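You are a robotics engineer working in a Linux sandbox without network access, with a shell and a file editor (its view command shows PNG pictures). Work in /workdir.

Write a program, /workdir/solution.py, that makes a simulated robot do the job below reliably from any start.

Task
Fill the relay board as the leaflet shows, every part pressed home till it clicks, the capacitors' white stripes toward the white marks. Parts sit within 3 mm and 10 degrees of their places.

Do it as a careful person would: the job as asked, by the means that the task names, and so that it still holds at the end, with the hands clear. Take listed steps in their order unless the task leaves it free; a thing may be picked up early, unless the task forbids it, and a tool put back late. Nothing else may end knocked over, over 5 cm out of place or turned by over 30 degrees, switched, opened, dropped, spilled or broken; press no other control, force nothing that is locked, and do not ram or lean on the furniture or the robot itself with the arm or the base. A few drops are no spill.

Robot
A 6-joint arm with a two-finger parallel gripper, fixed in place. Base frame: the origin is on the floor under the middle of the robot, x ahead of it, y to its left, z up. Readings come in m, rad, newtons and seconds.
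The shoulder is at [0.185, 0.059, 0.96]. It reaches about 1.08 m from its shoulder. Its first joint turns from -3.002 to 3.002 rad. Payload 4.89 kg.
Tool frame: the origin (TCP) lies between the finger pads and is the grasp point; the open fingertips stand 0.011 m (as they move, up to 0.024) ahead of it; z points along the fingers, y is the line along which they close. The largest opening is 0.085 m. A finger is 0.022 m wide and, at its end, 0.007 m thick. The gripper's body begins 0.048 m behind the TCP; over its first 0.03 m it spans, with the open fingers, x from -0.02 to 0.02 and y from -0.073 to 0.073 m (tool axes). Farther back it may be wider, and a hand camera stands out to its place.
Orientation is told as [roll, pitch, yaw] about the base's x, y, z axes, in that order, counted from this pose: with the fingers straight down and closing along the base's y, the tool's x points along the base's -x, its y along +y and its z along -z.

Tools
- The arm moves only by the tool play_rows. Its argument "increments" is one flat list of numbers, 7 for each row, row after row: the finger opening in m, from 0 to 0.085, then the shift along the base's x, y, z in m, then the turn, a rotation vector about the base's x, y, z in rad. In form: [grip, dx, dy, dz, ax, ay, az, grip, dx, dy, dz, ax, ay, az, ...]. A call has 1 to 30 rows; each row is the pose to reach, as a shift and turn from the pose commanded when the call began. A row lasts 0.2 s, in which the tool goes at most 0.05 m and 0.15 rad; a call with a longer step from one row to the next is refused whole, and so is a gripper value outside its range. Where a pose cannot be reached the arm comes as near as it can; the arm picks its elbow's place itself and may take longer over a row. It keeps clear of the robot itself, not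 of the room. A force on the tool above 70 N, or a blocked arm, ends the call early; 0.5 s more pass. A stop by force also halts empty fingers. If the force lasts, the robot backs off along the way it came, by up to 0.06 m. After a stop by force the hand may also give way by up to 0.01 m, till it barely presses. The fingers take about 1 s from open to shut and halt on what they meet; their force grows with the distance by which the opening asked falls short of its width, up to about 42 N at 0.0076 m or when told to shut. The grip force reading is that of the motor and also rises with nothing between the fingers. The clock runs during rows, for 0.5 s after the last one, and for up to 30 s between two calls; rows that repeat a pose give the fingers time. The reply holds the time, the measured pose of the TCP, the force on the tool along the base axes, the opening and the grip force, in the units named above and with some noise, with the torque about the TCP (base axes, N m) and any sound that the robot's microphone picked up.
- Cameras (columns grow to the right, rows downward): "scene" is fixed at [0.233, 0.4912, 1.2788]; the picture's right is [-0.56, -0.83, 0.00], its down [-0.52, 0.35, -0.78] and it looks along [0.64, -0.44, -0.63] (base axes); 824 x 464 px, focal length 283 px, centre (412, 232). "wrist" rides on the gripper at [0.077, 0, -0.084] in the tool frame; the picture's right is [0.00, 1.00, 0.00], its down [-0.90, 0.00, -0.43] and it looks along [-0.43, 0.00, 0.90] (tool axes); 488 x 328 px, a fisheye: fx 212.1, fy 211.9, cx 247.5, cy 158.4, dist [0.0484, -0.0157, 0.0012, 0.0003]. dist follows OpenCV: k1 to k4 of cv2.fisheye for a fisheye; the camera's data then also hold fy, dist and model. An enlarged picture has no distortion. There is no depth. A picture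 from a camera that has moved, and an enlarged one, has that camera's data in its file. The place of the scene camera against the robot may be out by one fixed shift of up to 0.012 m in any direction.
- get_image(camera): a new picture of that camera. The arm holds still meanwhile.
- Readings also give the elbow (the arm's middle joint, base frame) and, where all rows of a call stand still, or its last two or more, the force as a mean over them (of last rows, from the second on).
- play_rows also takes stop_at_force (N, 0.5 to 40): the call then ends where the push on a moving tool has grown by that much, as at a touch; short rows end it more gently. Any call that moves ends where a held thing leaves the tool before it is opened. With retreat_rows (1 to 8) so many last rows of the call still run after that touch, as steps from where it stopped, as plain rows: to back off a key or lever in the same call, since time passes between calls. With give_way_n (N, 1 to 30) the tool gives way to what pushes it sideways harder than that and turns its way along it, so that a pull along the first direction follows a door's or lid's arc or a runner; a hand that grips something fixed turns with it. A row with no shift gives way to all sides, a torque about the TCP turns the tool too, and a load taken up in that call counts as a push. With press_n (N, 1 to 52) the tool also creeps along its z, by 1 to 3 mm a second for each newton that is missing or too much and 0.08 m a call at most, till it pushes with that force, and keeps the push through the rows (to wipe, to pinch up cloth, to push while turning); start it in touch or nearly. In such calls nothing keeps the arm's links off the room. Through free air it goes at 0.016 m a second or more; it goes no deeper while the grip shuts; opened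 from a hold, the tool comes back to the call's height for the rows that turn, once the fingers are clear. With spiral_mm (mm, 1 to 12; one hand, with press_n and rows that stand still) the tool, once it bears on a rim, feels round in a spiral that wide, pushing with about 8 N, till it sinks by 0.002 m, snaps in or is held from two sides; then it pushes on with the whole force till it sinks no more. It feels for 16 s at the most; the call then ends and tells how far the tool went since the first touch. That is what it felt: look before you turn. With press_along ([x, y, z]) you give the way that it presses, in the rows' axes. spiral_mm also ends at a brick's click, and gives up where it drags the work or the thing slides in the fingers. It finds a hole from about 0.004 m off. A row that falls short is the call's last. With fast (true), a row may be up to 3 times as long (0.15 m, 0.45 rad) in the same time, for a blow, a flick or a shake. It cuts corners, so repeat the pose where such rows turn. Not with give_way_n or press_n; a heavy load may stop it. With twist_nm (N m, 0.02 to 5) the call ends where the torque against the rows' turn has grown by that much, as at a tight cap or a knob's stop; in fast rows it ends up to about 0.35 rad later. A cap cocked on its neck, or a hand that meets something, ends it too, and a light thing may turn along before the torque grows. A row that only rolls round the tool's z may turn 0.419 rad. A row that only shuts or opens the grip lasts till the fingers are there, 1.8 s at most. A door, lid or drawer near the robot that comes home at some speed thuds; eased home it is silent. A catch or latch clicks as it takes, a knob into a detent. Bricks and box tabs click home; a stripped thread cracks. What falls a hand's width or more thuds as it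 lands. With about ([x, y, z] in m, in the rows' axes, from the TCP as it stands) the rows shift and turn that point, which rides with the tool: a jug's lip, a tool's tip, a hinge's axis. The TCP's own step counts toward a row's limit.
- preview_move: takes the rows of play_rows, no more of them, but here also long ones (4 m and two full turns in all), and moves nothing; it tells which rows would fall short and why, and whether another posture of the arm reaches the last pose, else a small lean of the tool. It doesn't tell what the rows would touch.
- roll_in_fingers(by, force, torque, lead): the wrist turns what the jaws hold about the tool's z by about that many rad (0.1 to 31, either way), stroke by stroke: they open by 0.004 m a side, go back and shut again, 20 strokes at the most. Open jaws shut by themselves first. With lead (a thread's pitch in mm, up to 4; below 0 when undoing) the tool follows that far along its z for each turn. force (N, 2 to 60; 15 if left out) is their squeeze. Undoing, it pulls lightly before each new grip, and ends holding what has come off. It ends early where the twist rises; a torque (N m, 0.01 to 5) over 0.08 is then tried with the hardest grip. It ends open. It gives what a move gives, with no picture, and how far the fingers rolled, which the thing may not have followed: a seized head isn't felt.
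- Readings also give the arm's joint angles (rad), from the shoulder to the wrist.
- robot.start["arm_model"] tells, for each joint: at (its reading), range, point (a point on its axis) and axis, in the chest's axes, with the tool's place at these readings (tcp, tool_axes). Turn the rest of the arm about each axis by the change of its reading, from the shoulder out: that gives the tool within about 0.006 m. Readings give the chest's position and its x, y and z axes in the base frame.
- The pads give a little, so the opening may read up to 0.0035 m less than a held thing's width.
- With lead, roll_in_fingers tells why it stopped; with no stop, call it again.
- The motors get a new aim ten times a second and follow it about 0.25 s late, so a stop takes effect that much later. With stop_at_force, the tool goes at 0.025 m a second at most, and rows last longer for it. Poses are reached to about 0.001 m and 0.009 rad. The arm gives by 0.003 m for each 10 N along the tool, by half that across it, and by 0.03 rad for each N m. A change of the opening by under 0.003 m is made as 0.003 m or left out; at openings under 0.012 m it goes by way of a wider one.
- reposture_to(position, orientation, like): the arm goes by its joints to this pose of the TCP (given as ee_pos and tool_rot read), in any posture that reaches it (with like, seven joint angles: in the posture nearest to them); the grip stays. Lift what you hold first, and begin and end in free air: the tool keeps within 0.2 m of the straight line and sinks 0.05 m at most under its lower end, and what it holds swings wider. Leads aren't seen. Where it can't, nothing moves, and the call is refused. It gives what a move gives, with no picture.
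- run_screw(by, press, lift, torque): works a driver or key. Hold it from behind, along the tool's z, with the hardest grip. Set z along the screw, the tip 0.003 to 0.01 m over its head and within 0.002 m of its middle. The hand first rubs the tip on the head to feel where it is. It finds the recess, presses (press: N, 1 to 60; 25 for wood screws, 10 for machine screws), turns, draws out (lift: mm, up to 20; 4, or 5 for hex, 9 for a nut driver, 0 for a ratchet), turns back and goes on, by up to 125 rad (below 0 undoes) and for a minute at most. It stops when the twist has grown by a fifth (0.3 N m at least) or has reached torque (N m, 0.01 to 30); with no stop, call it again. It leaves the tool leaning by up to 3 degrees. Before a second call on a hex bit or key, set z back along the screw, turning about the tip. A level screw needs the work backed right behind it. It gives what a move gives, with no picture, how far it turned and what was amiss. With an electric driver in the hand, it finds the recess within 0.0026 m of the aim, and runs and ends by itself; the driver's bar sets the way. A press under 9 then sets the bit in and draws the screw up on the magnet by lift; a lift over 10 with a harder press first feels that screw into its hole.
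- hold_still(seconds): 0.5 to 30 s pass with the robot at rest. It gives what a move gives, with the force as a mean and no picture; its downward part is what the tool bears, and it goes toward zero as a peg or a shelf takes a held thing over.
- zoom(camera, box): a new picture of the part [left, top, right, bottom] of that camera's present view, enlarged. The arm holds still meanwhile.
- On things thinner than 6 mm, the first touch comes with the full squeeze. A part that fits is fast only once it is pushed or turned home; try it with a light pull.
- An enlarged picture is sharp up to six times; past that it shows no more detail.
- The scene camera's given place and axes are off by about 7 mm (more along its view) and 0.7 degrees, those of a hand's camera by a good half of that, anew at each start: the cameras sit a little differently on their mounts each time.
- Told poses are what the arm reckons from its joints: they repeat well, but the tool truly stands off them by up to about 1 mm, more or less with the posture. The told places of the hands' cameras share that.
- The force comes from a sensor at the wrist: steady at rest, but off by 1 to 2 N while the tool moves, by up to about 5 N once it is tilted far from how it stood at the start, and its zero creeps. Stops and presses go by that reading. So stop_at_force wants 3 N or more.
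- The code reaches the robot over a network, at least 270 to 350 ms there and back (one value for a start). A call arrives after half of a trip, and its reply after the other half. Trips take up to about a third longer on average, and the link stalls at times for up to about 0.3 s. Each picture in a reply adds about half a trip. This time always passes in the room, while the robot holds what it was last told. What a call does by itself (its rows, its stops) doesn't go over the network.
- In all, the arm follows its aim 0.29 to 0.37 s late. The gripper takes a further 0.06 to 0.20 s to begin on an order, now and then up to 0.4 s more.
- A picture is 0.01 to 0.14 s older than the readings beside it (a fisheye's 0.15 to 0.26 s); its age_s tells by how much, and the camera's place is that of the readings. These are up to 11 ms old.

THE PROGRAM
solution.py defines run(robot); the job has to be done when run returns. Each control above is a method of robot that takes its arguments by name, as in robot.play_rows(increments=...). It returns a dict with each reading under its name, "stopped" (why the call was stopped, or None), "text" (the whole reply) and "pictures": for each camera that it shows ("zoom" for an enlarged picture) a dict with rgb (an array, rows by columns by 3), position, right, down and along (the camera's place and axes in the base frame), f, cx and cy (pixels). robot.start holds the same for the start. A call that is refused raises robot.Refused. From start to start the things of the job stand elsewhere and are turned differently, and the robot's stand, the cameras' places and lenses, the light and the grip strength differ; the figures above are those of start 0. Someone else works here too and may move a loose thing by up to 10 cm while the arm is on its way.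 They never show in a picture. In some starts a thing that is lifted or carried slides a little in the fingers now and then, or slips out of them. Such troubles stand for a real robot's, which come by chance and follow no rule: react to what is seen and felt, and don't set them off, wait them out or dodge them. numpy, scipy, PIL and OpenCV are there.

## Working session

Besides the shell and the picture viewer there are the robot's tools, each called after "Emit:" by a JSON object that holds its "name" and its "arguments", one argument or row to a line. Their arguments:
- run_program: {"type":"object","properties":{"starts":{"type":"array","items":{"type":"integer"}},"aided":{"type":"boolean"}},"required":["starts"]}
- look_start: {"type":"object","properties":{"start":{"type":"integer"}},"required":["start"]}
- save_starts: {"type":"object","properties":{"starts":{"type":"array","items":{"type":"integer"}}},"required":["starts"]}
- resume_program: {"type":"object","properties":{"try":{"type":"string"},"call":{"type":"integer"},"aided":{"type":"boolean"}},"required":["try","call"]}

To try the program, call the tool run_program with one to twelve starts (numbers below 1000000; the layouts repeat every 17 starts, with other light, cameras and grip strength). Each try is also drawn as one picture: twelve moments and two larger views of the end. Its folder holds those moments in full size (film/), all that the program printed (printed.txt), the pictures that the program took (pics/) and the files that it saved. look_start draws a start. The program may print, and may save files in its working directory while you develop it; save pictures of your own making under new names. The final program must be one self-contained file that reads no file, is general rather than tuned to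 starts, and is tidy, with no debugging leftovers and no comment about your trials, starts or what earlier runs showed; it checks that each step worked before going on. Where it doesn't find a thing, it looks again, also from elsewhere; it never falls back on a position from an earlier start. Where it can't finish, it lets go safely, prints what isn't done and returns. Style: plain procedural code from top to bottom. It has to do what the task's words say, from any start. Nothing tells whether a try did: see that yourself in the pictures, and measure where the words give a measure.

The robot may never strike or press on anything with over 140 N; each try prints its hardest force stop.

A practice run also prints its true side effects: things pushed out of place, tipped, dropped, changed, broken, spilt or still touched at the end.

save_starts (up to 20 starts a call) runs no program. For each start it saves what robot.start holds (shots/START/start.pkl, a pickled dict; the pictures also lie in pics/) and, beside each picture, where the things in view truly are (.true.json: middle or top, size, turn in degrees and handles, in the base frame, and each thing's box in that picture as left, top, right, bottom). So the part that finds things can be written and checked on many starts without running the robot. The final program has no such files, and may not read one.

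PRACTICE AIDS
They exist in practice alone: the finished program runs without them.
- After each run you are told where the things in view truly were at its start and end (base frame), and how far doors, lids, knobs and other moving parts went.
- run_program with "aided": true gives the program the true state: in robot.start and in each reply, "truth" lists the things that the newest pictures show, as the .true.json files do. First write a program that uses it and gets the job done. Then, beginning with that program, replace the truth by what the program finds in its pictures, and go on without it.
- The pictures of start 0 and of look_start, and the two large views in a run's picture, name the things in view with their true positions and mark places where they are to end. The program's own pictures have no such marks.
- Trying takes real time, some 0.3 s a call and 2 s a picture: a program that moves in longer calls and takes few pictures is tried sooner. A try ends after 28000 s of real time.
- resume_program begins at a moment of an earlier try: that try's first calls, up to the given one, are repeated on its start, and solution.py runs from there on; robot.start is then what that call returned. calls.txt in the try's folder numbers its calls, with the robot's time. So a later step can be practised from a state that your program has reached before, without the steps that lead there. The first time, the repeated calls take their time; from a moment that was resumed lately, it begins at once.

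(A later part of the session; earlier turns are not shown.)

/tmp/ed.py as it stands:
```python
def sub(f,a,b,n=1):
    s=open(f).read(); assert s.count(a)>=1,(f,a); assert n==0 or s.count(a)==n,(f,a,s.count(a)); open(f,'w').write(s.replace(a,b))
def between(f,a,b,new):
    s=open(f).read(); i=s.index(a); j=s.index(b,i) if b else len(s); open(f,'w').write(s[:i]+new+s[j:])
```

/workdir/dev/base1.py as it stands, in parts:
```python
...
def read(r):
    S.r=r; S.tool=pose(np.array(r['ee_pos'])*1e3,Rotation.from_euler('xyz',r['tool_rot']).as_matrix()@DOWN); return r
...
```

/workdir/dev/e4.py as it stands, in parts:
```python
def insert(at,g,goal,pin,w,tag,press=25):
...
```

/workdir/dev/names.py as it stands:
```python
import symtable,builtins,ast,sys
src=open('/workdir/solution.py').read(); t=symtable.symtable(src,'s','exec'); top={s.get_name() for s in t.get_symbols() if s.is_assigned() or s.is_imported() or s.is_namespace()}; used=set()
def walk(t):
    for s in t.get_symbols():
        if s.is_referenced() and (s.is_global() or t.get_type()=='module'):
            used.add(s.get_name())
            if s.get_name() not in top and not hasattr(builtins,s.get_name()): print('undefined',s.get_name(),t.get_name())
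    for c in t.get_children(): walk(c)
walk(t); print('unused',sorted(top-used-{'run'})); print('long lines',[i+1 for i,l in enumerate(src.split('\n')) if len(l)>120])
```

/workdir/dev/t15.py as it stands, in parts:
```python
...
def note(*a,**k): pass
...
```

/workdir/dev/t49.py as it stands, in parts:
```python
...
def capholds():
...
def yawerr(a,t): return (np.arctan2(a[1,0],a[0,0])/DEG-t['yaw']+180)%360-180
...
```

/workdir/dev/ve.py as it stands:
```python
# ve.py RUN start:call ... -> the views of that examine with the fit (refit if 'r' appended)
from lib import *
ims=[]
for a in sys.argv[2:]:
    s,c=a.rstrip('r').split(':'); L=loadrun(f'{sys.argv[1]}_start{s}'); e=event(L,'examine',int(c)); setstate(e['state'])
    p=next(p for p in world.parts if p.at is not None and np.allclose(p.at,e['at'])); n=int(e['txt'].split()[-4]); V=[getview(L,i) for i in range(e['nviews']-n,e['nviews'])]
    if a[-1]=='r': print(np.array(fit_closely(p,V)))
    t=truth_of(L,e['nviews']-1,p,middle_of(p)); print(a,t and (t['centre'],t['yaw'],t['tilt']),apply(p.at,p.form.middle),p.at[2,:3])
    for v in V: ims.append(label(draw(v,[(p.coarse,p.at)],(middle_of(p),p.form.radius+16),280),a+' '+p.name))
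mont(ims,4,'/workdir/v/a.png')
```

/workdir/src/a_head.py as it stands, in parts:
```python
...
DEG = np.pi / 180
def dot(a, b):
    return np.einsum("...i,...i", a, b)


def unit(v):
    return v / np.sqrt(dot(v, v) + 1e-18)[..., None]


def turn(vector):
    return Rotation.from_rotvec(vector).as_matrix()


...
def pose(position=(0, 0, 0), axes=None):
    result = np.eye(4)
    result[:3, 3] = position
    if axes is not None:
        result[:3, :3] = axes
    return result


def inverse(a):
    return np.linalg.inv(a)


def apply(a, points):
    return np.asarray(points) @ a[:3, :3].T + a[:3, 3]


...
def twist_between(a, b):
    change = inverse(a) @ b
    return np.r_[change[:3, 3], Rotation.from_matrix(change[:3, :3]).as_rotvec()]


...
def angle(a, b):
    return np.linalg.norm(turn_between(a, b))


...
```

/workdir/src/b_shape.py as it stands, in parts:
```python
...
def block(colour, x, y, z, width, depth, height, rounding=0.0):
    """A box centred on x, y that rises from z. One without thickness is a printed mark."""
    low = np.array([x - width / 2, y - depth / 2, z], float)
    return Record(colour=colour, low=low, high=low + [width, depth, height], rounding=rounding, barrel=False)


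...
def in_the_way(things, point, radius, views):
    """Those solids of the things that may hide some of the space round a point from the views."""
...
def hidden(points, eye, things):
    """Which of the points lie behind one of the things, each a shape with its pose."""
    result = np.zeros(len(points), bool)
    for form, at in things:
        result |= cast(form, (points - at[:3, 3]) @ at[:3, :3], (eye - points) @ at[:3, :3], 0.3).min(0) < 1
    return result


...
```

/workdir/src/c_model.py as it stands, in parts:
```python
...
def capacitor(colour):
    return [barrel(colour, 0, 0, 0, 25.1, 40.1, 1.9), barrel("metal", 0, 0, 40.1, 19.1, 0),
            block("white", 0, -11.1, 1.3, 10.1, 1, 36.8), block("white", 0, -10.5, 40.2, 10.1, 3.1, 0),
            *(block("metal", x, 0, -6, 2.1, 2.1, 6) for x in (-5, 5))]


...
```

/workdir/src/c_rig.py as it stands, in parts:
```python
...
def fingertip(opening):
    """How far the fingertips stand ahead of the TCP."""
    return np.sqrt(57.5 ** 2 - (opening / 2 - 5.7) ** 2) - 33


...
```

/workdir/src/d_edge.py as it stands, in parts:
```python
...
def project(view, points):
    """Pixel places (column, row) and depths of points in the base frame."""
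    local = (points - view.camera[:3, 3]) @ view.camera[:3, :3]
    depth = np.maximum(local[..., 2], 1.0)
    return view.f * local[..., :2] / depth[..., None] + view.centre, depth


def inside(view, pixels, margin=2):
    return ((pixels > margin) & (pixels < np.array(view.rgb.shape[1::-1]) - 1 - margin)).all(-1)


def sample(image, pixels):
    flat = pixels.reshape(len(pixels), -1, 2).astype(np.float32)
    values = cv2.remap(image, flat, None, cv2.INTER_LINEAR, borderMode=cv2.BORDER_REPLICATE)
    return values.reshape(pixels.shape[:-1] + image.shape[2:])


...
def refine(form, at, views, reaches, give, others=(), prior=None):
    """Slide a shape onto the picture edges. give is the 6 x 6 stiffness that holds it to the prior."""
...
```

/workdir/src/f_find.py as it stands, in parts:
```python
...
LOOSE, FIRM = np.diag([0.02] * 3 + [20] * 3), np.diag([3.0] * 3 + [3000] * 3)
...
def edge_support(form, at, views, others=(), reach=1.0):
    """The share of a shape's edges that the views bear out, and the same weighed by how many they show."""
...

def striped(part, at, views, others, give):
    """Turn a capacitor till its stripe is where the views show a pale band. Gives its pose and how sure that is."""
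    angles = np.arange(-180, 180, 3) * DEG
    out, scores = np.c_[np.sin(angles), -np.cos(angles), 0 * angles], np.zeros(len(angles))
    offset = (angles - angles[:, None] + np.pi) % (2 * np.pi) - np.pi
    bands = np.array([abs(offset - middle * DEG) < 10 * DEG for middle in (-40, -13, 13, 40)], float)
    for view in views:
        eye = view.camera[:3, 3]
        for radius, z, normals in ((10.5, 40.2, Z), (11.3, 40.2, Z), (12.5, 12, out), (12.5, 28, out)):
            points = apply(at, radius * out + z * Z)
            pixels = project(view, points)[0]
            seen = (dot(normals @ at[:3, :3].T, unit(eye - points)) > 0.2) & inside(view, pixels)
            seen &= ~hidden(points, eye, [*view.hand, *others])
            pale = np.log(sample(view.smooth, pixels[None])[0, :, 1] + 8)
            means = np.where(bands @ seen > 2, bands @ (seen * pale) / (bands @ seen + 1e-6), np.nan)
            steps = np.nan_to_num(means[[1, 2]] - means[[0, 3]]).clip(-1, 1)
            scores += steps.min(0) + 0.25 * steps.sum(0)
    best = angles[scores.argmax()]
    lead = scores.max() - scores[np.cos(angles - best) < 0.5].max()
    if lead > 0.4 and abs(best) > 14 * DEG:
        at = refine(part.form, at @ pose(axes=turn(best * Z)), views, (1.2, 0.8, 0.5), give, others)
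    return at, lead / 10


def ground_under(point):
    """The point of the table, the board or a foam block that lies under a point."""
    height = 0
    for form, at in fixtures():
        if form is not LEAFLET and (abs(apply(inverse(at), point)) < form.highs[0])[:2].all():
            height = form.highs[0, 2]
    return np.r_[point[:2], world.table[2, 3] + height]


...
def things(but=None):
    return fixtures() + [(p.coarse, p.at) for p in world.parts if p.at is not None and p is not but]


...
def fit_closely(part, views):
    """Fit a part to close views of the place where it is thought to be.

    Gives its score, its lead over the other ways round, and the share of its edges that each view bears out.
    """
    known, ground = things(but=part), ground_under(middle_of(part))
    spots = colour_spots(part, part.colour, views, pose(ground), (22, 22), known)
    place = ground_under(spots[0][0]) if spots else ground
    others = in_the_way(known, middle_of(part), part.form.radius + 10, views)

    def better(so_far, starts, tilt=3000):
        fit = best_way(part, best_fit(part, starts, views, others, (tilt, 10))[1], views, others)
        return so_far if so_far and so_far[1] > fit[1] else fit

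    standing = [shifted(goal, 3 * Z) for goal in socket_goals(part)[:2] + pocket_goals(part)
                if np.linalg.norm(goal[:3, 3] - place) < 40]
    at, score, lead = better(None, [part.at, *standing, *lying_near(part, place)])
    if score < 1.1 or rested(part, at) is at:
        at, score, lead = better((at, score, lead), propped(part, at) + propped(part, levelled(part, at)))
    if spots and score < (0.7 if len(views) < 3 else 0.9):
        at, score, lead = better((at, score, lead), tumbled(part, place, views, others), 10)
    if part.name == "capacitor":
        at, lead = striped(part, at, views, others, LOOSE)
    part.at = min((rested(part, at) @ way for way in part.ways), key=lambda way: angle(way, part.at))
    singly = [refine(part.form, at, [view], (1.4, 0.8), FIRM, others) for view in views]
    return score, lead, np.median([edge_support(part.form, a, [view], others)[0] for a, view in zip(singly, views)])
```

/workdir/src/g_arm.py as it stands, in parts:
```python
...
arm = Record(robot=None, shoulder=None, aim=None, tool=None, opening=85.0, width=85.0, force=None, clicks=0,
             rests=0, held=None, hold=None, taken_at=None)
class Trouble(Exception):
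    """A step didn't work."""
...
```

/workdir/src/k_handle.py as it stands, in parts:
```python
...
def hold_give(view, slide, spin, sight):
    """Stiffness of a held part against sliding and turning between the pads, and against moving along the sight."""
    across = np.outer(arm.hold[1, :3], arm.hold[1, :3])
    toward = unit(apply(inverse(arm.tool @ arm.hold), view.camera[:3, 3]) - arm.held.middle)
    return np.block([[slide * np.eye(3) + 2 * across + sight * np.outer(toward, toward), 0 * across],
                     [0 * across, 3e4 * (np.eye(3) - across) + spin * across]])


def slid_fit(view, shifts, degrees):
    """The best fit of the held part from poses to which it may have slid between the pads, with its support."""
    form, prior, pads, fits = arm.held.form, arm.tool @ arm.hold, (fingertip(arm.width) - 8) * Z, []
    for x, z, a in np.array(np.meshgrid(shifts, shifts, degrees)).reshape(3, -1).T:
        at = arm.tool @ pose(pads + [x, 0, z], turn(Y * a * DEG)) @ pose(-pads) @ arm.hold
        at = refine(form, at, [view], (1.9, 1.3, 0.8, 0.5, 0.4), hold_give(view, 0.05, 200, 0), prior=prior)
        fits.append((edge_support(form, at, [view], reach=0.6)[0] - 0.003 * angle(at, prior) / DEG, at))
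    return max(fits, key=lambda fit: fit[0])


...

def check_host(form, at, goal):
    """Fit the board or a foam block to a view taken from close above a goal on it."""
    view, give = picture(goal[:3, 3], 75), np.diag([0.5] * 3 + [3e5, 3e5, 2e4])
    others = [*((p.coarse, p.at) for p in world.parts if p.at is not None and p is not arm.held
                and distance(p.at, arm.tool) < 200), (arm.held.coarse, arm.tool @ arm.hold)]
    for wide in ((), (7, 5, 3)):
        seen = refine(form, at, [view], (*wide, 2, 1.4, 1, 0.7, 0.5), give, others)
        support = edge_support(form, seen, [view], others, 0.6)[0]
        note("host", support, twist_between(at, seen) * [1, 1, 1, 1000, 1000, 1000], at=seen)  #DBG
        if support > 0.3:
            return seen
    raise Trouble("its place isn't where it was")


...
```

```bash
cd /workdir; export OMP_NUM_THREADS=1 OPENBLAS_NUM_THREADS=1; cat > /tmp/e.py <<'EOF'
exec(open('/workdir/dev/ed.py').read())
between('src/f_find.py','def striped(','def ground_under(','''def striped(at, views, others):
    """Turn a capacitor till its stripe is where the views show a pale band. Gives its pose and how sure that is."""
    angles, sides = np.arange(360) * DEG, np.zeros((2, 360))
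    out = np.c_[np.sin(angles), -np.cos(angles), 0 * angles]
    for view in views:
        eye = view.camera[:3, 3]
        for radius, z, half in ((10.4, 40.2, 26), (11.3, 40.2, 24), (12.5, 12, 24), (12.5, 28, 24)):
            points, normals = apply(at, radius * out + z * Z), (Z if z > 40 else out) @ at[:3, :3].T
            pixels = project(view, points)[0]
            seen = (dot(normals, unit(eye - points)) > 0.2) & inside(view, pixels)
            seen &= ~hidden(points, eye, [*view.hand, *others])
            pale = np.where(seen, np.log(sample(view.smooth, pixels[None])[0, :, 1] + 8), np.nan)
            rise = np.nan_to_num([np.roll(pale, -k) - np.roll(pale, k) for k in (2, 3, 5, 8)]).clip(-1, 1).mean(0)
            sides += [np.roll(rise, half), -np.roll(rise, -half)]
    scores = sides.min(0) + sides.mean(0)
    best = angles[scores.argmax()]
    lead = (scores.max() - scores[np.cos(angles - best) < 0.5].max()) / 10
    return at @ pose(axes=turn(best * Z)) if lead > 0.07 else at, lead


''')
sub('src/f_find.py','striped(part, at, views, others, LOOSE)','striped(at, views, others)')
sub('src/c_model.py','block("white", 0, -10.5, 40.2, 10.1, 3.1, 0)','block("white", 0, -10.5, 40.2, 9.4, 3.1, 0)')
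between('src/k_handle.py','def slid_fit(','def check_host(','''def slid_fit(view, others, shifts, degrees):
    """The best fit of the held part from poses to which it may have slid between the pads, with its support."""
    form, prior, pads, fits = arm.held.form, arm.tool @ arm.hold, (fingertip(arm.width) - 8) * Z, []
    for x, z, a in np.array(np.meshgrid(shifts, shifts, degrees)).reshape(3, -1).T:
        at = arm.tool @ pose(pads + [x, 0, z], turn(Y * a * DEG)) @ pose(-pads) @ arm.hold
        at = refine(form, at, [view], (1.9, 1.3, 0.8, 0.5, 0.4), hold_give(view, 0.05, 200, 0), others, prior)
        fits.append((edge_support(form, at, [view], others, 0.6)[0] - 0.003 * angle(at, prior) / DEG, at))
    return max(fits, key=lambda fit: fit[0])


def check_hold(doubt):
    """Look at the held part. It is taken to have slid if that fits the picture better by more than the doubt."""
    part, middle = arm.held, apply(arm.tool @ arm.hold, arm.held.middle)
    view = picture(middle, part.form.radius + 10)
    others = in_the_way(things(but=part), middle, part.form.radius, [view])
    before = arm.tool @ arm.hold  #DBG
    if part.name == "capacitor":
        arm.hold = inverse(arm.tool) @ striped(arm.tool @ arm.hold, [view], others)[0]
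    at = refine(part.form, arm.tool @ arm.hold, [view], (1, 0.6, 0.4), hold_give(view, 2, 4500, 5), others)
    support = edge_support(part.form, at, [view], others, 0.6)[0]
    trail = [support]  #DBG
    for enough, shifts, degrees in ((0.62, (-2, 2), (-5, 0, 5)), (0.45, (-5, 0, 5), (-20, -10, 0, 10, 20))):
        if support < enough:
            better, slid = slid_fit(view, others, shifts, degrees)
            trail += [better]  #DBG
            if better > support + doubt:
                support, at = better, slid
    if part.name == "capacitor":
        at = striped(at, [view], others)[0]
    note("hold", np.array(trail), twist_between(before, at) * [1, 1, 1, 57, 57, 57], at=at)  #DBG
    if support < 0.25:
        raise Trouble("it doesn't sit in the fingers as it should")
    arm.hold = inverse(arm.tool) @ at


''')
EOF
python3 /tmp/e.py; dev/build.sh dbg; python3 dev/names.py; python3 dev/ve.py 016 0:313r 0:349r; python3 - <<'EOF'
import sys; sys.path.insert(0,'/workdir/dev')
from t49 import *
o=[]
for n,e,p,v,t in capholds():
    if n.startswith('016'):
        picture=lambda *a:v
        import lib; lib.picture=picture; check_hold(0.1); o.append(round(yawerr(arm.tool@arm.hold,t)))
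print(o)
EOF
```

```text
1994 solution.py
unused []
long lines [327, 1238, 1267, 1485, 1583, 1793, 1964, 1967, 1969, 1970, 1971, 1976, 1987, 1994]
[1.25 0.27 0.79]
0:313r ([0.659, -0.402, 0.752], -127.0, 90) [ 659.32 -401.15  752.19] [ 1.   -0.04  0.  ]
[1.01 0.13 0.76]
0:349r ([0.659, -0.398, 0.753], 143.0, 90) [ 659.36 -398.09  752.19] [0.98 0.2  0.  ]
[-2, -1, 0, 0, 0, -4, 107, 106, 107, 0, -1, 1, -1, -1, -1, -1, -1, -1, -1, -1]
```

Emit:
{"name": "run_program", "arguments": {
  "starts": [5,6,26,16,7,8,11,13],
  "aided": true
}}

```text
start 5: the program ran to its end; ended at 2489 s after 789 calls; force stops 0; side effects: none; picture: runs/019_start5/film.png
truly, at the start (base frame, m): orange relay middle [0.847, 0.445, 0.751], turned 167.0 degrees; blue relay middle [0.761, 0.486, 0.751], turned -169.0 degrees; blue relay middle [0.68, 0.282, 0.751], turned -92.0 degrees; orange relay middle [0.915, 0.434, 0.751], turned -65.0 degrees; cream timer module middle [0.962, -0.358, 0.748], turned -100.0 degrees; yellow fuse middle [1.035, 0.348, 0.744], turned 43.0 degrees; green fuse middle [0.874, 0.106, 0.746], turned -2.0 degrees; red fuse middle [0.644, 0.343, 0.744], turned 160.0 degrees; blue fuse middle [0.592, 0.417, 0.744], turned 4.0 degrees; clear fuse cover middle [0.88, 0.305, 0.758], turned -123.0 degrees; purple capacitor middle [0.897, -0.021, 0.752], turned 46.0 degrees; purple capacitor middle [0.887, -0.275, 0.752], turned 96.0 degrees; two-way terminal plug middle [0.629, -0.306, 0.747], turned -176.0 degrees; three-way terminal plug middle [0.699, -0.338, 0.747], turned -85.0 degrees; four-way terminal plug middle [0.836, -0.086, 0.749], turned 180.0 degrees; gold heat sink middle [0.909, -0.173, 0.751], turned 5.0 degrees
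truly, at the end (base frame, m): orange relay middle [0.818, 0.196, 0.779], turned -90.0 degrees; blue relay middle [0.818, 0.104, 0.779], turned -90.0 degrees; blue relay middle [0.818, 0.15, 0.779], turned -90.0 degrees; orange relay middle [0.818, 0.058, 0.779], turned -90.0 degrees; cream timer module middle [0.818, -0.018, 0.78], turned -90.0 degrees; yellow fuse middle [0.75, 0.191, 0.773], turned 90.0 degrees; green fuse middle [0.75, 0.169, 0.773], turned 90.0 degrees; red fuse middle [0.75, 0.147, 0.774], turned -90.0 degrees; blue fuse middle [0.75, 0.125, 0.773], turned -90.0 degrees; clear fuse cover middle [0.75, 0.158, 0.778], turned -90.0 degrees; purple capacitor middle [0.75, 0.067, 0.78], turned -90.0 degrees; purple capacitor middle [0.75, 0.018, 0.78], turned -90.0 degrees; two-way terminal plug middle [0.629, -0.306, 0.747], turned -176.0 degrees; three-way terminal plug middle [0.699, -0.338, 0.747], turned -85.0 degrees; four-way terminal plug middle [0.836, -0.086, 0.749], turned 180.0 degrees; gold heat sink middle [0.671, -0.18, 0.751], turned 81.0 degrees
nd leg.kind == "pocket") and (part.at is None or not examine(part)):
                                                                      ~~~~~~~^^^^^^
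  File "solution.py", line 1301, in examine
    view = look(middle_of(part), 62, fresh_sights(part, choices, views), heights)
  File "solution.py", line 1161, in look
    cost[~has_room(tools, arm.opening, heights, 12)] = np.inf
          ~~~~~~~~^^^^^^^^^^^^^^^^^^^^^^^^^^^^^^^^^
  File "solution.py", line 1983, in has_room
    if _tm.process_time() > _D.cpu or _tm.time() - _D.t0 > _D.real: raise RuntimeError('watchdog')
                                                                    ^^^^^^^^^^^^^^^^^^^^^^^^^^^^^^
RuntimeError: watchdog

sim 2488s real 2682s cpu 367s calls 789 mem 314

start 6: the program ran to its end; ended at 1762 s after 602 calls; force stops 0; side effects: none; picture: runs/019_start6/film.png
truly, at the start (base frame, m): orange relay middle [0.574, 0.489, 0.751], turned -112.0 degrees; blue relay middle [0.753, 0.456, 0.751], turned 13.0 degrees; blue relay middle [0.802, 0.383, 0.751], turned 160.0 degrees; orange relay middle [0.849, 0.385, 0.751], turned -35.0 degrees; cream timer module middle [0.778, -0.141, 0.748], turned -172.0 degrees; yellow fuse middle [0.533, 0.19, 0.748], turned 180.0 degrees; green fuse middle [0.801, 0.123, 0.744], turned 85.0 degrees; red fuse middle [0.574, 0.561, 0.744], turned 160.0 degrees; blue fuse middle [0.798, 0.244, 0.744], turned -170.0 degrees; purple capacitor middle [0.495, 0.101, 0.753], turned 169.0 degrees; purple capacitor middle [0.849, -0.12, 0.752], turned -23.0 degrees; two-way terminal plug middle [0.691, -0.045, 0.747], turned 110.0 degrees; three-way terminal plug middle [0.761, -0.29, 0.747], turned 158.0 degrees; four-way terminal plug middle [0.859, -0.252, 0.747], turned 144.0 degrees; gold heat sink middle [0.799, 0.057, 0.751], turned 2.0 degrees; small red knob middle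 [0.497, -0.263, 0.749], turned 11.0 degrees
truly, at the end (base frame, m): orange relay middle [0.718, 0.247, 0.779], turned -90.0 degrees; blue relay middle [0.718, 0.154, 0.779], turned -90.0 degrees; blue relay middle [0.718, 0.2, 0.779], turned -90.0 degrees; orange relay middle [0.718, 0.108, 0.779], turned -90.0 degrees; cream timer module middle [0.718, 0.032, 0.78], turned -90.0 degrees; yellow fuse middle [0.65, 0.241, 0.773], turned 90.0 degrees; green fuse middle [0.65, 0.219, 0.773], turned -90.0 degrees; red fuse middle [0.65, 0.197, 0.773], turned -90.0 degrees; blue fuse middle [0.65, 0.175, 0.773], turned -90.0 degrees; clear fuse cover middle [0.65, 0.208, 0.778], turned -90.0 degrees; purple capacitor middle [0.65, 0.118, 0.78], turned -90.0 degrees; purple capacitor middle [0.65, 0.068, 0.78], turned -90.0 degrees; two-way terminal plug middle [0.584, 0.248, 0.77], turned 91.0 degrees; three-way terminal plug middle [0.584, 0.198, 0.77], turned -90.0 degrees; four-way terminal plug middle [0.584, 0.138, 0.77], turned -90.0 degrees; gold heat sink middle [0.65, 0.013, 0.775], turned -90.0 degrees
sim 1762s real 1818s cpu 170s calls 602 mem 294

start 26: the program ran to its end; ended at 1491 s after 500 calls; force stops 0; side effects: none; picture: runs/019_start26/film.png
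truly, at the start (base frame, m): orange relay middle [0.715, 0.254, 0.751], turned 165.0 degrees; blue relay middle [0.629, 0.456, 0.751], turned 85.0 degrees; blue relay middle [0.823, 0.37, 0.751], turned -25.0 degrees; orange relay middle [0.847, 0.095, 0.751], turned -171.0 degrees; cream timer module middle [0.887, -0.343, 0.748], turned 30.0 degrees; yellow fuse middle [0.553, 0.414, 0.744], turned 104.0 degrees; green fuse middle [0.589, 0.236, 0.749], turned 180.0 degrees; red fuse middle [0.577, 0.49, 0.744], turned -111.0 degrees; blue fuse middle [0.835, 0.259, 0.744], turned -84.0 degrees; clear fuse cover middle [0.921, 0.452, 0.758], turned 156.0 degrees; purple capacitor middle [0.874, 0.024, 0.752], turned 168.0 degrees; purple capacitor middle [0.59, -0.154, 0.752], turned 3.0 degrees; two-way terminal plug middle [0.713, -0.08, 0.751], turned 88.0 degrees; three-way terminal plug middle [0.608, -0.282, 0.747], turned -10.0 degrees; four-way terminal plug middle [0.637, -0.367, 0.747], turned -46.0 degrees; gold heat sink middle [0.891, -0.202, 0.751], turned -159.0 degrees
truly, at the end (base frame, m): orange relay middle [0.768, 0.059, 0.779], turned -90.0 degrees; blue relay middle [0.768, 0.105, 0.779], turned -90.0 degrees; blue relay middle [0.768, 0.151, 0.779], turned -90.0 degrees; orange relay middle [0.768, 0.197, 0.779], turned -90.0 degrees; cream timer module middle [0.768, -0.018, 0.78], turned -90.0 degrees; yellow fuse middle [0.7, 0.191, 0.773], turned 90.0 degrees; green fuse middle [0.7, 0.169, 0.773], turned -90.0 degrees; red fuse middle [0.7, 0.147, 0.773], turned -90.0 degrees; blue fuse middle [0.7, 0.125, 0.773], turned -90.0 degrees; clear fuse cover middle [0.7, 0.158, 0.778], turned 90.0 degrees; purple capacitor middle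 [0.7, 0.018, 0.78], turned -90.0 degrees; purple capacitor middle [0.7, 0.068, 0.78], turned -90.0 degrees; two-way terminal plug middle [0.634, 0.198, 0.77], turned -90.0 degrees; three-way terminal plug middle [0.634, 0.148, 0.77], turned -90.0 degrees; four-way terminal plug middle [0.634, 0.088, 0.77], turned -90.0 degrees; gold heat sink middle [0.7, -0.037, 0.775], turned -90.0 degrees
sim 1491s real 1598s cpu 164s calls 500 mem 542

start 16: the program ran to its end; ended at 2888 s after 971 calls; force stops 0; side effects: none; picture: runs/019_start16/film.png
truly, at the start (base frame, m): orange relay middle [0.852, 0.248, 0.751], turned -155.0 degrees; blue relay middle [0.798, 0.013, 0.751], turned -3.0 degrees; blue relay middle [0.795, 0.289, 0.751], turned 126.0 degrees; orange relay middle [0.787, 0.127, 0.751], turned -31.0 degrees; cream timer module middle [0.68, -0.505, 0.748], turned -156.0 degrees; yellow fuse middle [0.483, 0.344, 0.744], turned 69.0 degrees; green fuse middle [0.675, 0.103, 0.747], turned 90.0 degrees; red fuse middle [0.553, 0.175, 0.744], turned -54.0 degrees; blue fuse middle [0.534, -0.133, 0.748], turned -180.0 degrees; clear fuse cover middle [0.711, 0.388, 0.758], turned -4.0 degrees; purple capacitor middle [0.569, -0.516, 0.752], turned 151.0 degrees; purple capacitor middle [0.661, -0.454, 0.752], turned -22.0 degrees; two-way terminal plug middle [0.543, -0.445, 0.747], turned 119.0 degrees; three-way terminal plug middle [0.807, -0.098, 0.747], turned 160.0 degrees; four-way terminal plug middle [0.806, -0.231, 0.747], turned -61.0 degrees; gold heat sink middle [0.531, -0.368, 0.751], turned 13.0 degrees
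truly, at the end (base frame, m): purple capacitor middle [0.65, -0.082, 0.78], turned -90.0 degrees; purple capacitor middle [0.65, -0.132, 0.78], turned -90.0 degrees; two-way terminal plug middle [0.543, -0.445, 0.747], turned 119.0 degrees; gold heat sink middle [0.528, -0.37, 0.751], turned 58.0 degrees; small red knob middle [0.497, -0.186, 0.749], turned 69.0 degrees; small white knob middle [0.813, -0.374, 0.749], turned 156.0 degrees; pink parts holder middle [0.668, -0.337, 0.749], turned -102.0 degrees; bare board carton middle [0.97, -0.55, 0.77], turned -92.0 degrees; leaflet middle [0.934, -0.07, 0.873], turned -90.0 degrees
ting, part.at, goals, heights) if goals and number == 0 else None
          ~~~~~~~~^^^^^^^^^^^^^^^^^^^^^^^^^^^^^^^^^^^^^^^^
  File "solution.py", line 1443, in best_leg
    batch = chosen(batch, can_grip(at @ batch.tools, batch.widths, spare, heights))
                          ~~~~~~~~^^^^^^^^^^^^^^^^^^^^^^^^^^^^^^^^^^^^^^^^^^^^^^^^
  File "solution.py", line 1425, in can_grip
    free = has_room(tools, widths + spare, heights)
  File "solution.py", line 1983, in has_room
    if _tm.process_time() > _D.cpu or _tm.time() - _D.t0 > _D.real: raise RuntimeError('watchdog')
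                                                                    ^^^^^^^^^^^^^^^^^^^^^^^^^^^^^^
RuntimeError: watchdog

sim 2888s real 3007s cpu 362s calls 971 mem 295

start 7: the program ran to its end; ended at 1243 s after 423 calls; force stops 0; side effects: none; picture: runs/019_start7/film.png
truly, at the start (base frame, m): orange relay middle [0.729, -0.006, 0.753], turned 0.0 degrees; blue relay middle [0.707, 0.173, 0.751], turned 119.0 degrees; blue relay middle [0.739, 0.416, 0.751], turned -118.0 degrees; orange relay middle [0.655, 0.146, 0.757], turned 135.0 degrees; cream timer module middle [0.585, -0.484, 0.748], turned 141.0 degrees; yellow fuse middle [0.743, 0.248, 0.744], turned -19.0 degrees; green fuse middle [0.751, 0.079, 0.744], turned -42.0 degrees; red fuse middle [0.433, 0.089, 0.744], turned -47.0 degrees; blue fuse middle [0.793, 0.383, 0.744], turned -26.0 degrees; clear fuse cover middle [0.477, 0.24, 0.758], turned -107.0 degrees; purple capacitor middle [0.484, -0.292, 0.752], turned 170.0 degrees; purple capacitor middle [0.799, -0.41, 0.752], turned -68.0 degrees; two-way terminal plug middle [0.779, -0.334, 0.747], turned 116.0 degrees; three-way terminal plug middle [0.534, -0.203, 0.747], turned -154.0 degrees; four-way terminal plug middle [0.701, -0.412, 0.747], turned 2.0 degrees; gold heat sink middle [0.728, -0.209, 0.751], turned 164.0 degrees
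truly, at the end (base frame, m): orange relay middle [0.668, 0.097, 0.779], turned -90.0 degrees; blue relay middle [0.668, 0.051, 0.779], turned -90.0 degrees; blue relay middle [0.668, 0.005, 0.779], turned -90.0 degrees; orange relay middle [0.668, -0.041, 0.778], turned -90.0 degrees; cream timer module middle [0.668, -0.118, 0.78], turned -90.0 degrees; yellow fuse middle [0.6, 0.091, 0.773], turned 90.0 degrees; green fuse middle [0.6, 0.069, 0.773], turned -90.0 degrees; red fuse middle [0.6, 0.047, 0.773], turned -90.0 degrees; blue fuse middle [0.6, 0.025, 0.773], turned -90.0 degrees; clear fuse cover middle [0.6, 0.058, 0.778], turned 90.0 degrees; purple capacitor middle [0.6, -0.032, 0.78], turned -90.0 degrees; purple capacitor middle [0.6, -0.082, 0.78], turned -90.0 degrees; two-way terminal plug middle [0.534, 0.098, 0.77], turned -90.0 degrees; three-way terminal plug middle [0.534, 0.048, 0.77], turned -90.0 degrees; four-way terminal plug middle [0.534, -0.012, 0.77], turned -90.0 degrees; gold heat sink middle [0.6, -0.137, 0.775], turned -90.0 degrees
sim 1243s real 1362s cpu 110s calls 423 mem 296

start 8: the program ran to its end; ended at 1344 s after 464 calls; force stops 0; side effects: none; picture: runs/019_start8/film.png
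truly, at the start (base frame, m): orange relay middle [0.639, 0.341, 0.751], turned -138.0 degrees; blue relay middle [0.586, 0.322, 0.751], turned 76.0 degrees; blue relay middle [0.594, 0.184, 0.751], turned 133.0 degrees; orange relay middle [0.755, 0.363, 0.751], turned 159.0 degrees; cream timer module middle [0.594, -0.299, 0.748], turned -155.0 degrees; yellow fuse middle [0.615, 0.117, 0.744], turned -172.0 degrees; green fuse middle [0.753, 0.085, 0.75], turned 90.0 degrees; red fuse middle [0.616, 0.261, 0.744], turned -95.0 degrees; blue fuse middle [0.807, 0.128, 0.744], turned 129.0 degrees; clear fuse cover middle [0.859, 0.202, 0.758], turned -33.0 degrees; purple capacitor middle [0.744, -0.53, 0.752], turned 2.0 degrees; purple capacitor middle [0.837, -0.284, 0.752], turned -21.0 degrees; two-way terminal plug middle [0.814, -0.352, 0.747], turned 16.0 degrees; three-way terminal plug middle [0.828, -0.218, 0.747], turned 6.0 degrees; four-way terminal plug middle [0.631, -0.386, 0.747], turned -44.0 degrees; gold heat sink middle [0.849, -0.049, 0.751], turned -165.0 degrees
truly, at the end (base frame, m): orange relay middle [0.768, 0.047, 0.779], turned -90.0 degrees; blue relay middle [0.768, 0.001, 0.779], turned -90.0 degrees; blue relay middle [0.768, -0.045, 0.779], turned -90.0 degrees; orange relay middle [0.768, -0.091, 0.779], turned -90.0 degrees; cream timer module middle [0.768, -0.168, 0.78], turned -90.0 degrees; yellow fuse middle [0.7, 0.041, 0.773], turned 90.0 degrees; green fuse middle [0.7, 0.019, 0.773], turned -90.0 degrees; red fuse middle [0.7, -0.003, 0.773], turned -90.0 degrees; blue fuse middle [0.7, -0.025, 0.773], turned -90.0 degrees; clear fuse cover middle [0.7, 0.008, 0.778], turned 90.0 degrees; purple capacitor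 middle [0.7, -0.082, 0.78], turned -90.0 degrees; purple capacitor middle [0.7, -0.132, 0.78], turned -90.0 degrees; two-way terminal plug middle [0.634, 0.048, 0.77], turned -90.0 degrees; three-way terminal plug middle [0.634, -0.002, 0.77], turned 91.0 degrees; four-way terminal plug middle [0.634, -0.062, 0.771], turned 90.0 degrees; gold heat sink middle [0.7, -0.187, 0.775], turned -90.0 degrees
sim 1344s real 1435s cpu 129s calls 464 mem 295

start 11: the program ran to its end; ended at 1293 s after 439 calls; force stops 0; side effects: none; picture: runs/019_start11/film.png
truly, at the start (base frame, m): orange relay middle [0.756, 0.407, 0.751], turned -87.0 degrees; blue relay middle [0.801, 0.371, 0.751], turned 2.0 degrees; blue relay middle [0.598, 0.501, 0.751], turned -24.0 degrees; orange relay middle [0.787, 0.27, 0.751], turned -98.0 degrees; cream timer module middle [0.622, -0.369, 0.748], turned 60.0 degrees; yellow fuse middle [0.504, 0.431, 0.744], turned 169.0 degrees; green fuse middle [0.535, 0.288, 0.744], turned -15.0 degrees; red fuse middle [0.52, 0.375, 0.744], turned -25.0 degrees; blue fuse middle [0.802, 0.125, 0.744], turned 12.0 degrees; clear fuse cover middle [0.905, 0.388, 0.758], turned 78.0 degrees; purple capacitor middle [0.817, 0.077, 0.752], turned -152.0 degrees; purple capacitor middle [0.806, -0.192, 0.752], turned -72.0 degrees; two-way terminal plug middle [0.538, -0.137, 0.747], turned 8.0 degrees; three-way terminal plug middle [0.87, -0.181, 0.747], turned 153.0 degrees; four-way terminal plug middle [0.532, -0.321, 0.747], turned 59.0 degrees; gold heat sink middle [0.79, -0.129, 0.751], turned 71.0 degrees
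truly, at the end (base frame, m): orange relay middle [0.718, 0.059, 0.779], turned -90.0 degrees; blue relay middle [0.718, 0.15, 0.779], turned -90.0 degrees; blue relay middle [0.718, 0.105, 0.779], turned -90.0 degrees; orange relay middle [0.718, 0.196, 0.779], turned -90.0 degrees; cream timer module middle [0.718, -0.018, 0.78], turned -90.0 degrees; yellow fuse middle [0.65, 0.191, 0.773], turned -90.0 degrees; green fuse middle [0.65, 0.169, 0.773], turned -90.0 degrees; red fuse middle [0.65, 0.147, 0.773], turned -90.0 degrees; blue fuse middle [0.65, 0.125, 0.773], turned -90.0 degrees; clear fuse cover middle [0.65, 0.158, 0.778], turned -90.0 degrees; purple capacitor middle [0.65, 0.018, 0.78], turned -90.0 degrees; purple capacitor middle [0.65, 0.068, 0.78], turned -90.0 degrees; two-way terminal plug middle [0.584, 0.198, 0.77], turned -90.0 degrees; three-way terminal plug middle [0.584, 0.148, 0.77], turned -90.0 degrees; four-way terminal plug middle [0.584, 0.088, 0.771], turned 90.0 degrees; gold heat sink middle [0.65, -0.037, 0.775], turned -90.0 degrees
sim 1293s real 1396s cpu 118s calls 439 mem 295

start 13: the program ran to its end; ended at 1754 s after 598 calls; force stops 0; side effects: none; picture: runs/019_start13/film.png
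truly, at the start (base frame, m): orange relay middle [0.719, 0.248, 0.754], turned 90.0 degrees; blue relay middle [0.746, 0.447, 0.751], turned 39.0 degrees; blue relay middle [0.632, 0.5, 0.751], turned 26.0 degrees; orange relay middle [0.769, 0.153, 0.755], turned 0.0 degrees; cream timer module middle [0.531, -0.237, 0.748], turned 110.0 degrees; yellow fuse middle [0.595, 0.235, 0.75], turned 90.0 degrees; green fuse middle [0.501, 0.279, 0.744], turned -104.0 degrees; red fuse middle [0.862, 0.361, 0.744], turned -164.0 degrees; blue fuse middle [0.528, 0.213, 0.745], turned -179.0 degrees; clear fuse cover middle [0.772, 0.338, 0.758], turned 93.0 degrees; purple capacitor middle [0.779, 0.053, 0.752], turned 94.0 degrees; purple capacitor middle [0.874, -0.223, 0.752], turned -121.0 degrees; two-way terminal plug middle [0.808, -0.15, 0.747], turned -179.0 degrees; three-way terminal plug middle [0.659, -0.335, 0.747], turned -14.0 degrees; four-way terminal plug middle [0.574, -0.275, 0.747], turned 116.0 degrees; gold heat sink middle [0.798, -0.07, 0.751], turned 174.0 degrees
truly, at the end (base frame, m): orange relay middle [0.718, 0.059, 0.779], turned -90.0 degrees; blue relay middle [0.718, 0.151, 0.779], turned -90.0 degrees; blue relay middle [0.718, 0.105, 0.779], turned -90.0 degrees; orange relay middle [0.718, 0.197, 0.779], turned -90.0 degrees; cream timer module middle [0.718, -0.018, 0.78], turned -90.0 degrees; yellow fuse middle [0.65, 0.191, 0.773], turned 90.0 degrees; red fuse middle [0.65, 0.147, 0.773], turned -90.0 degrees; blue fuse middle [0.65, 0.125, 0.773], turned -90.0 degrees; clear fuse cover middle [0.65, 0.158, 0.778], turned -90.0 degrees; purple capacitor middle [0.65, 0.068, 0.78], turned -90.0 degrees; purple capacitor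 middle [0.65, 0.018, 0.78], turned -90.0 degrees; two-way terminal plug middle [0.584, 0.198, 0.77], turned 90.0 degrees; three-way terminal plug middle [0.584, 0.148, 0.77], turned -90.0 degrees; four-way terminal plug middle [0.584, 0.088, 0.77], turned -90.0 degrees; gold heat sink middle [0.65, -0.037, 0.775], turned -90.0 degrees; small red knob middle [0.584, 0.022, 0.776], turned -122.0 degrees
sim 1754s real 1824s cpu 178s calls 598 mem 296
```

```bash
cd /workdir; wc -l src/*.py; grep -E "LEG|TROUBLE|LOOK" runs/019_start5/log.txt | cut -c1-170 | tail -90
```

```text
   84 src/a_head.py
  133 src/b_shape.py
  114 src/c_model.py
   25 src/c_rig.py
   97 src/d_edge.py
  106 src/e_colour.py
  298 src/f_find.py
  130 src/g_arm.py
  116 src/h_room.py
  241 src/i_look.py
  261 src/j_plan.py
  232 src/k_handle.py
  119 src/l_main.py
 1956 total
39 LEG orange relay socket 55.00 False 39.90
58 LEG blue relay socket 55.00 False 39.90
79 LEG blue relay table 90.00 False 54.80
94 LEG blue relay socket 50.00 False 39.90
112 LEG orange relay table 90.00 False 54.80
127 LEG orange relay socket 50.00 False 39.90
151 LEG fuse cover aside 0.00 False 0.00
164 LEG yellow fuse push 68.64 False 0.00
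164 TROUBLE yellow fuse there is no free way
170 LEG yellow fuse push 69.90 False 0.00
193 LEG yellow fuse push 69.99 False 0.00
204 LEG yellow fuse push 68.49 False 0.00
215 LEG yellow fuse push 70.06 False 0.00
226 LEG yellow fuse push 70.11 True 0.00
249 LEG yellow fuse push 70.02 False 0.00
260 LEG yellow fuse push 70.22 False 0.00
266 TROUBLE yellow fuse no way to its socket was found
272 LEG yellow fuse push 70.51 False 0.00
283 LEG yellow fuse push 70.43 True 0.00
304 LEG yellow fuse push 70.51 True 0.00
315 LEG yellow fuse push 66.02 False 0.00
326 LEG yellow fuse push 66.11 False 0.00
349 LEG yellow fuse push 65.92 True 0.00
372 LEG yellow fuse push 69.11 True 0.00
377 TROUBLE yellow fuse no way to its socket was found
384 LEG green fuse socket 55.00 False 41.00
402 LEG red fuse table 90.00 False 44.90
416 LEG red fuse socket 50.00 False 41.00
434 LEG blue fuse socket 50.00 False 41.00
447 LOOK AGAIN
473 LEG yellow fuse push 62.98 True 0.00
494 LEG yellow fuse table 86.01 True 50.73
509 LEG yellow fuse socket 50.00 False 41.00
526 LEG fuse cover socket 0.00 False 52.90
543 LEG heat sink table 90.00 False 37.00
557 LEG heat sink socket 50.00 False 37.00
569 TROUBLE heat sink a move was refused (60.23244460701471 is not a number from 0.5 to 40)
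580 LEG heat sink socket 50.00 True 37.00
595 TROUBLE heat sink a move was refused (46.2283412804577 is not a number from 0.5 to 40)
608 LEG heat sink table 90.00 False 37.00
622 LEG heat sink table 90.00 False 37.00
636 LEG heat sink table 90.00 False 37.00
649 LEG heat sink table 90.00 False 37.00
662 LEG heat sink table 90.00 False 37.00
676 LEG heat sink table 90.00 False 37.00
690 LEG heat sink table 90.00 False 37.00
699 TROUBLE heat sink no way to its socket was found
705 LEG capacitor socket 55.00 False 37.10
724 LEG capacitor socket 55.00 False 37.10
744 LEG timer pocket 55.00 False 62.00
756 LEG timer socket 0.00 False 62.00
769 LOOK AGAIN
```

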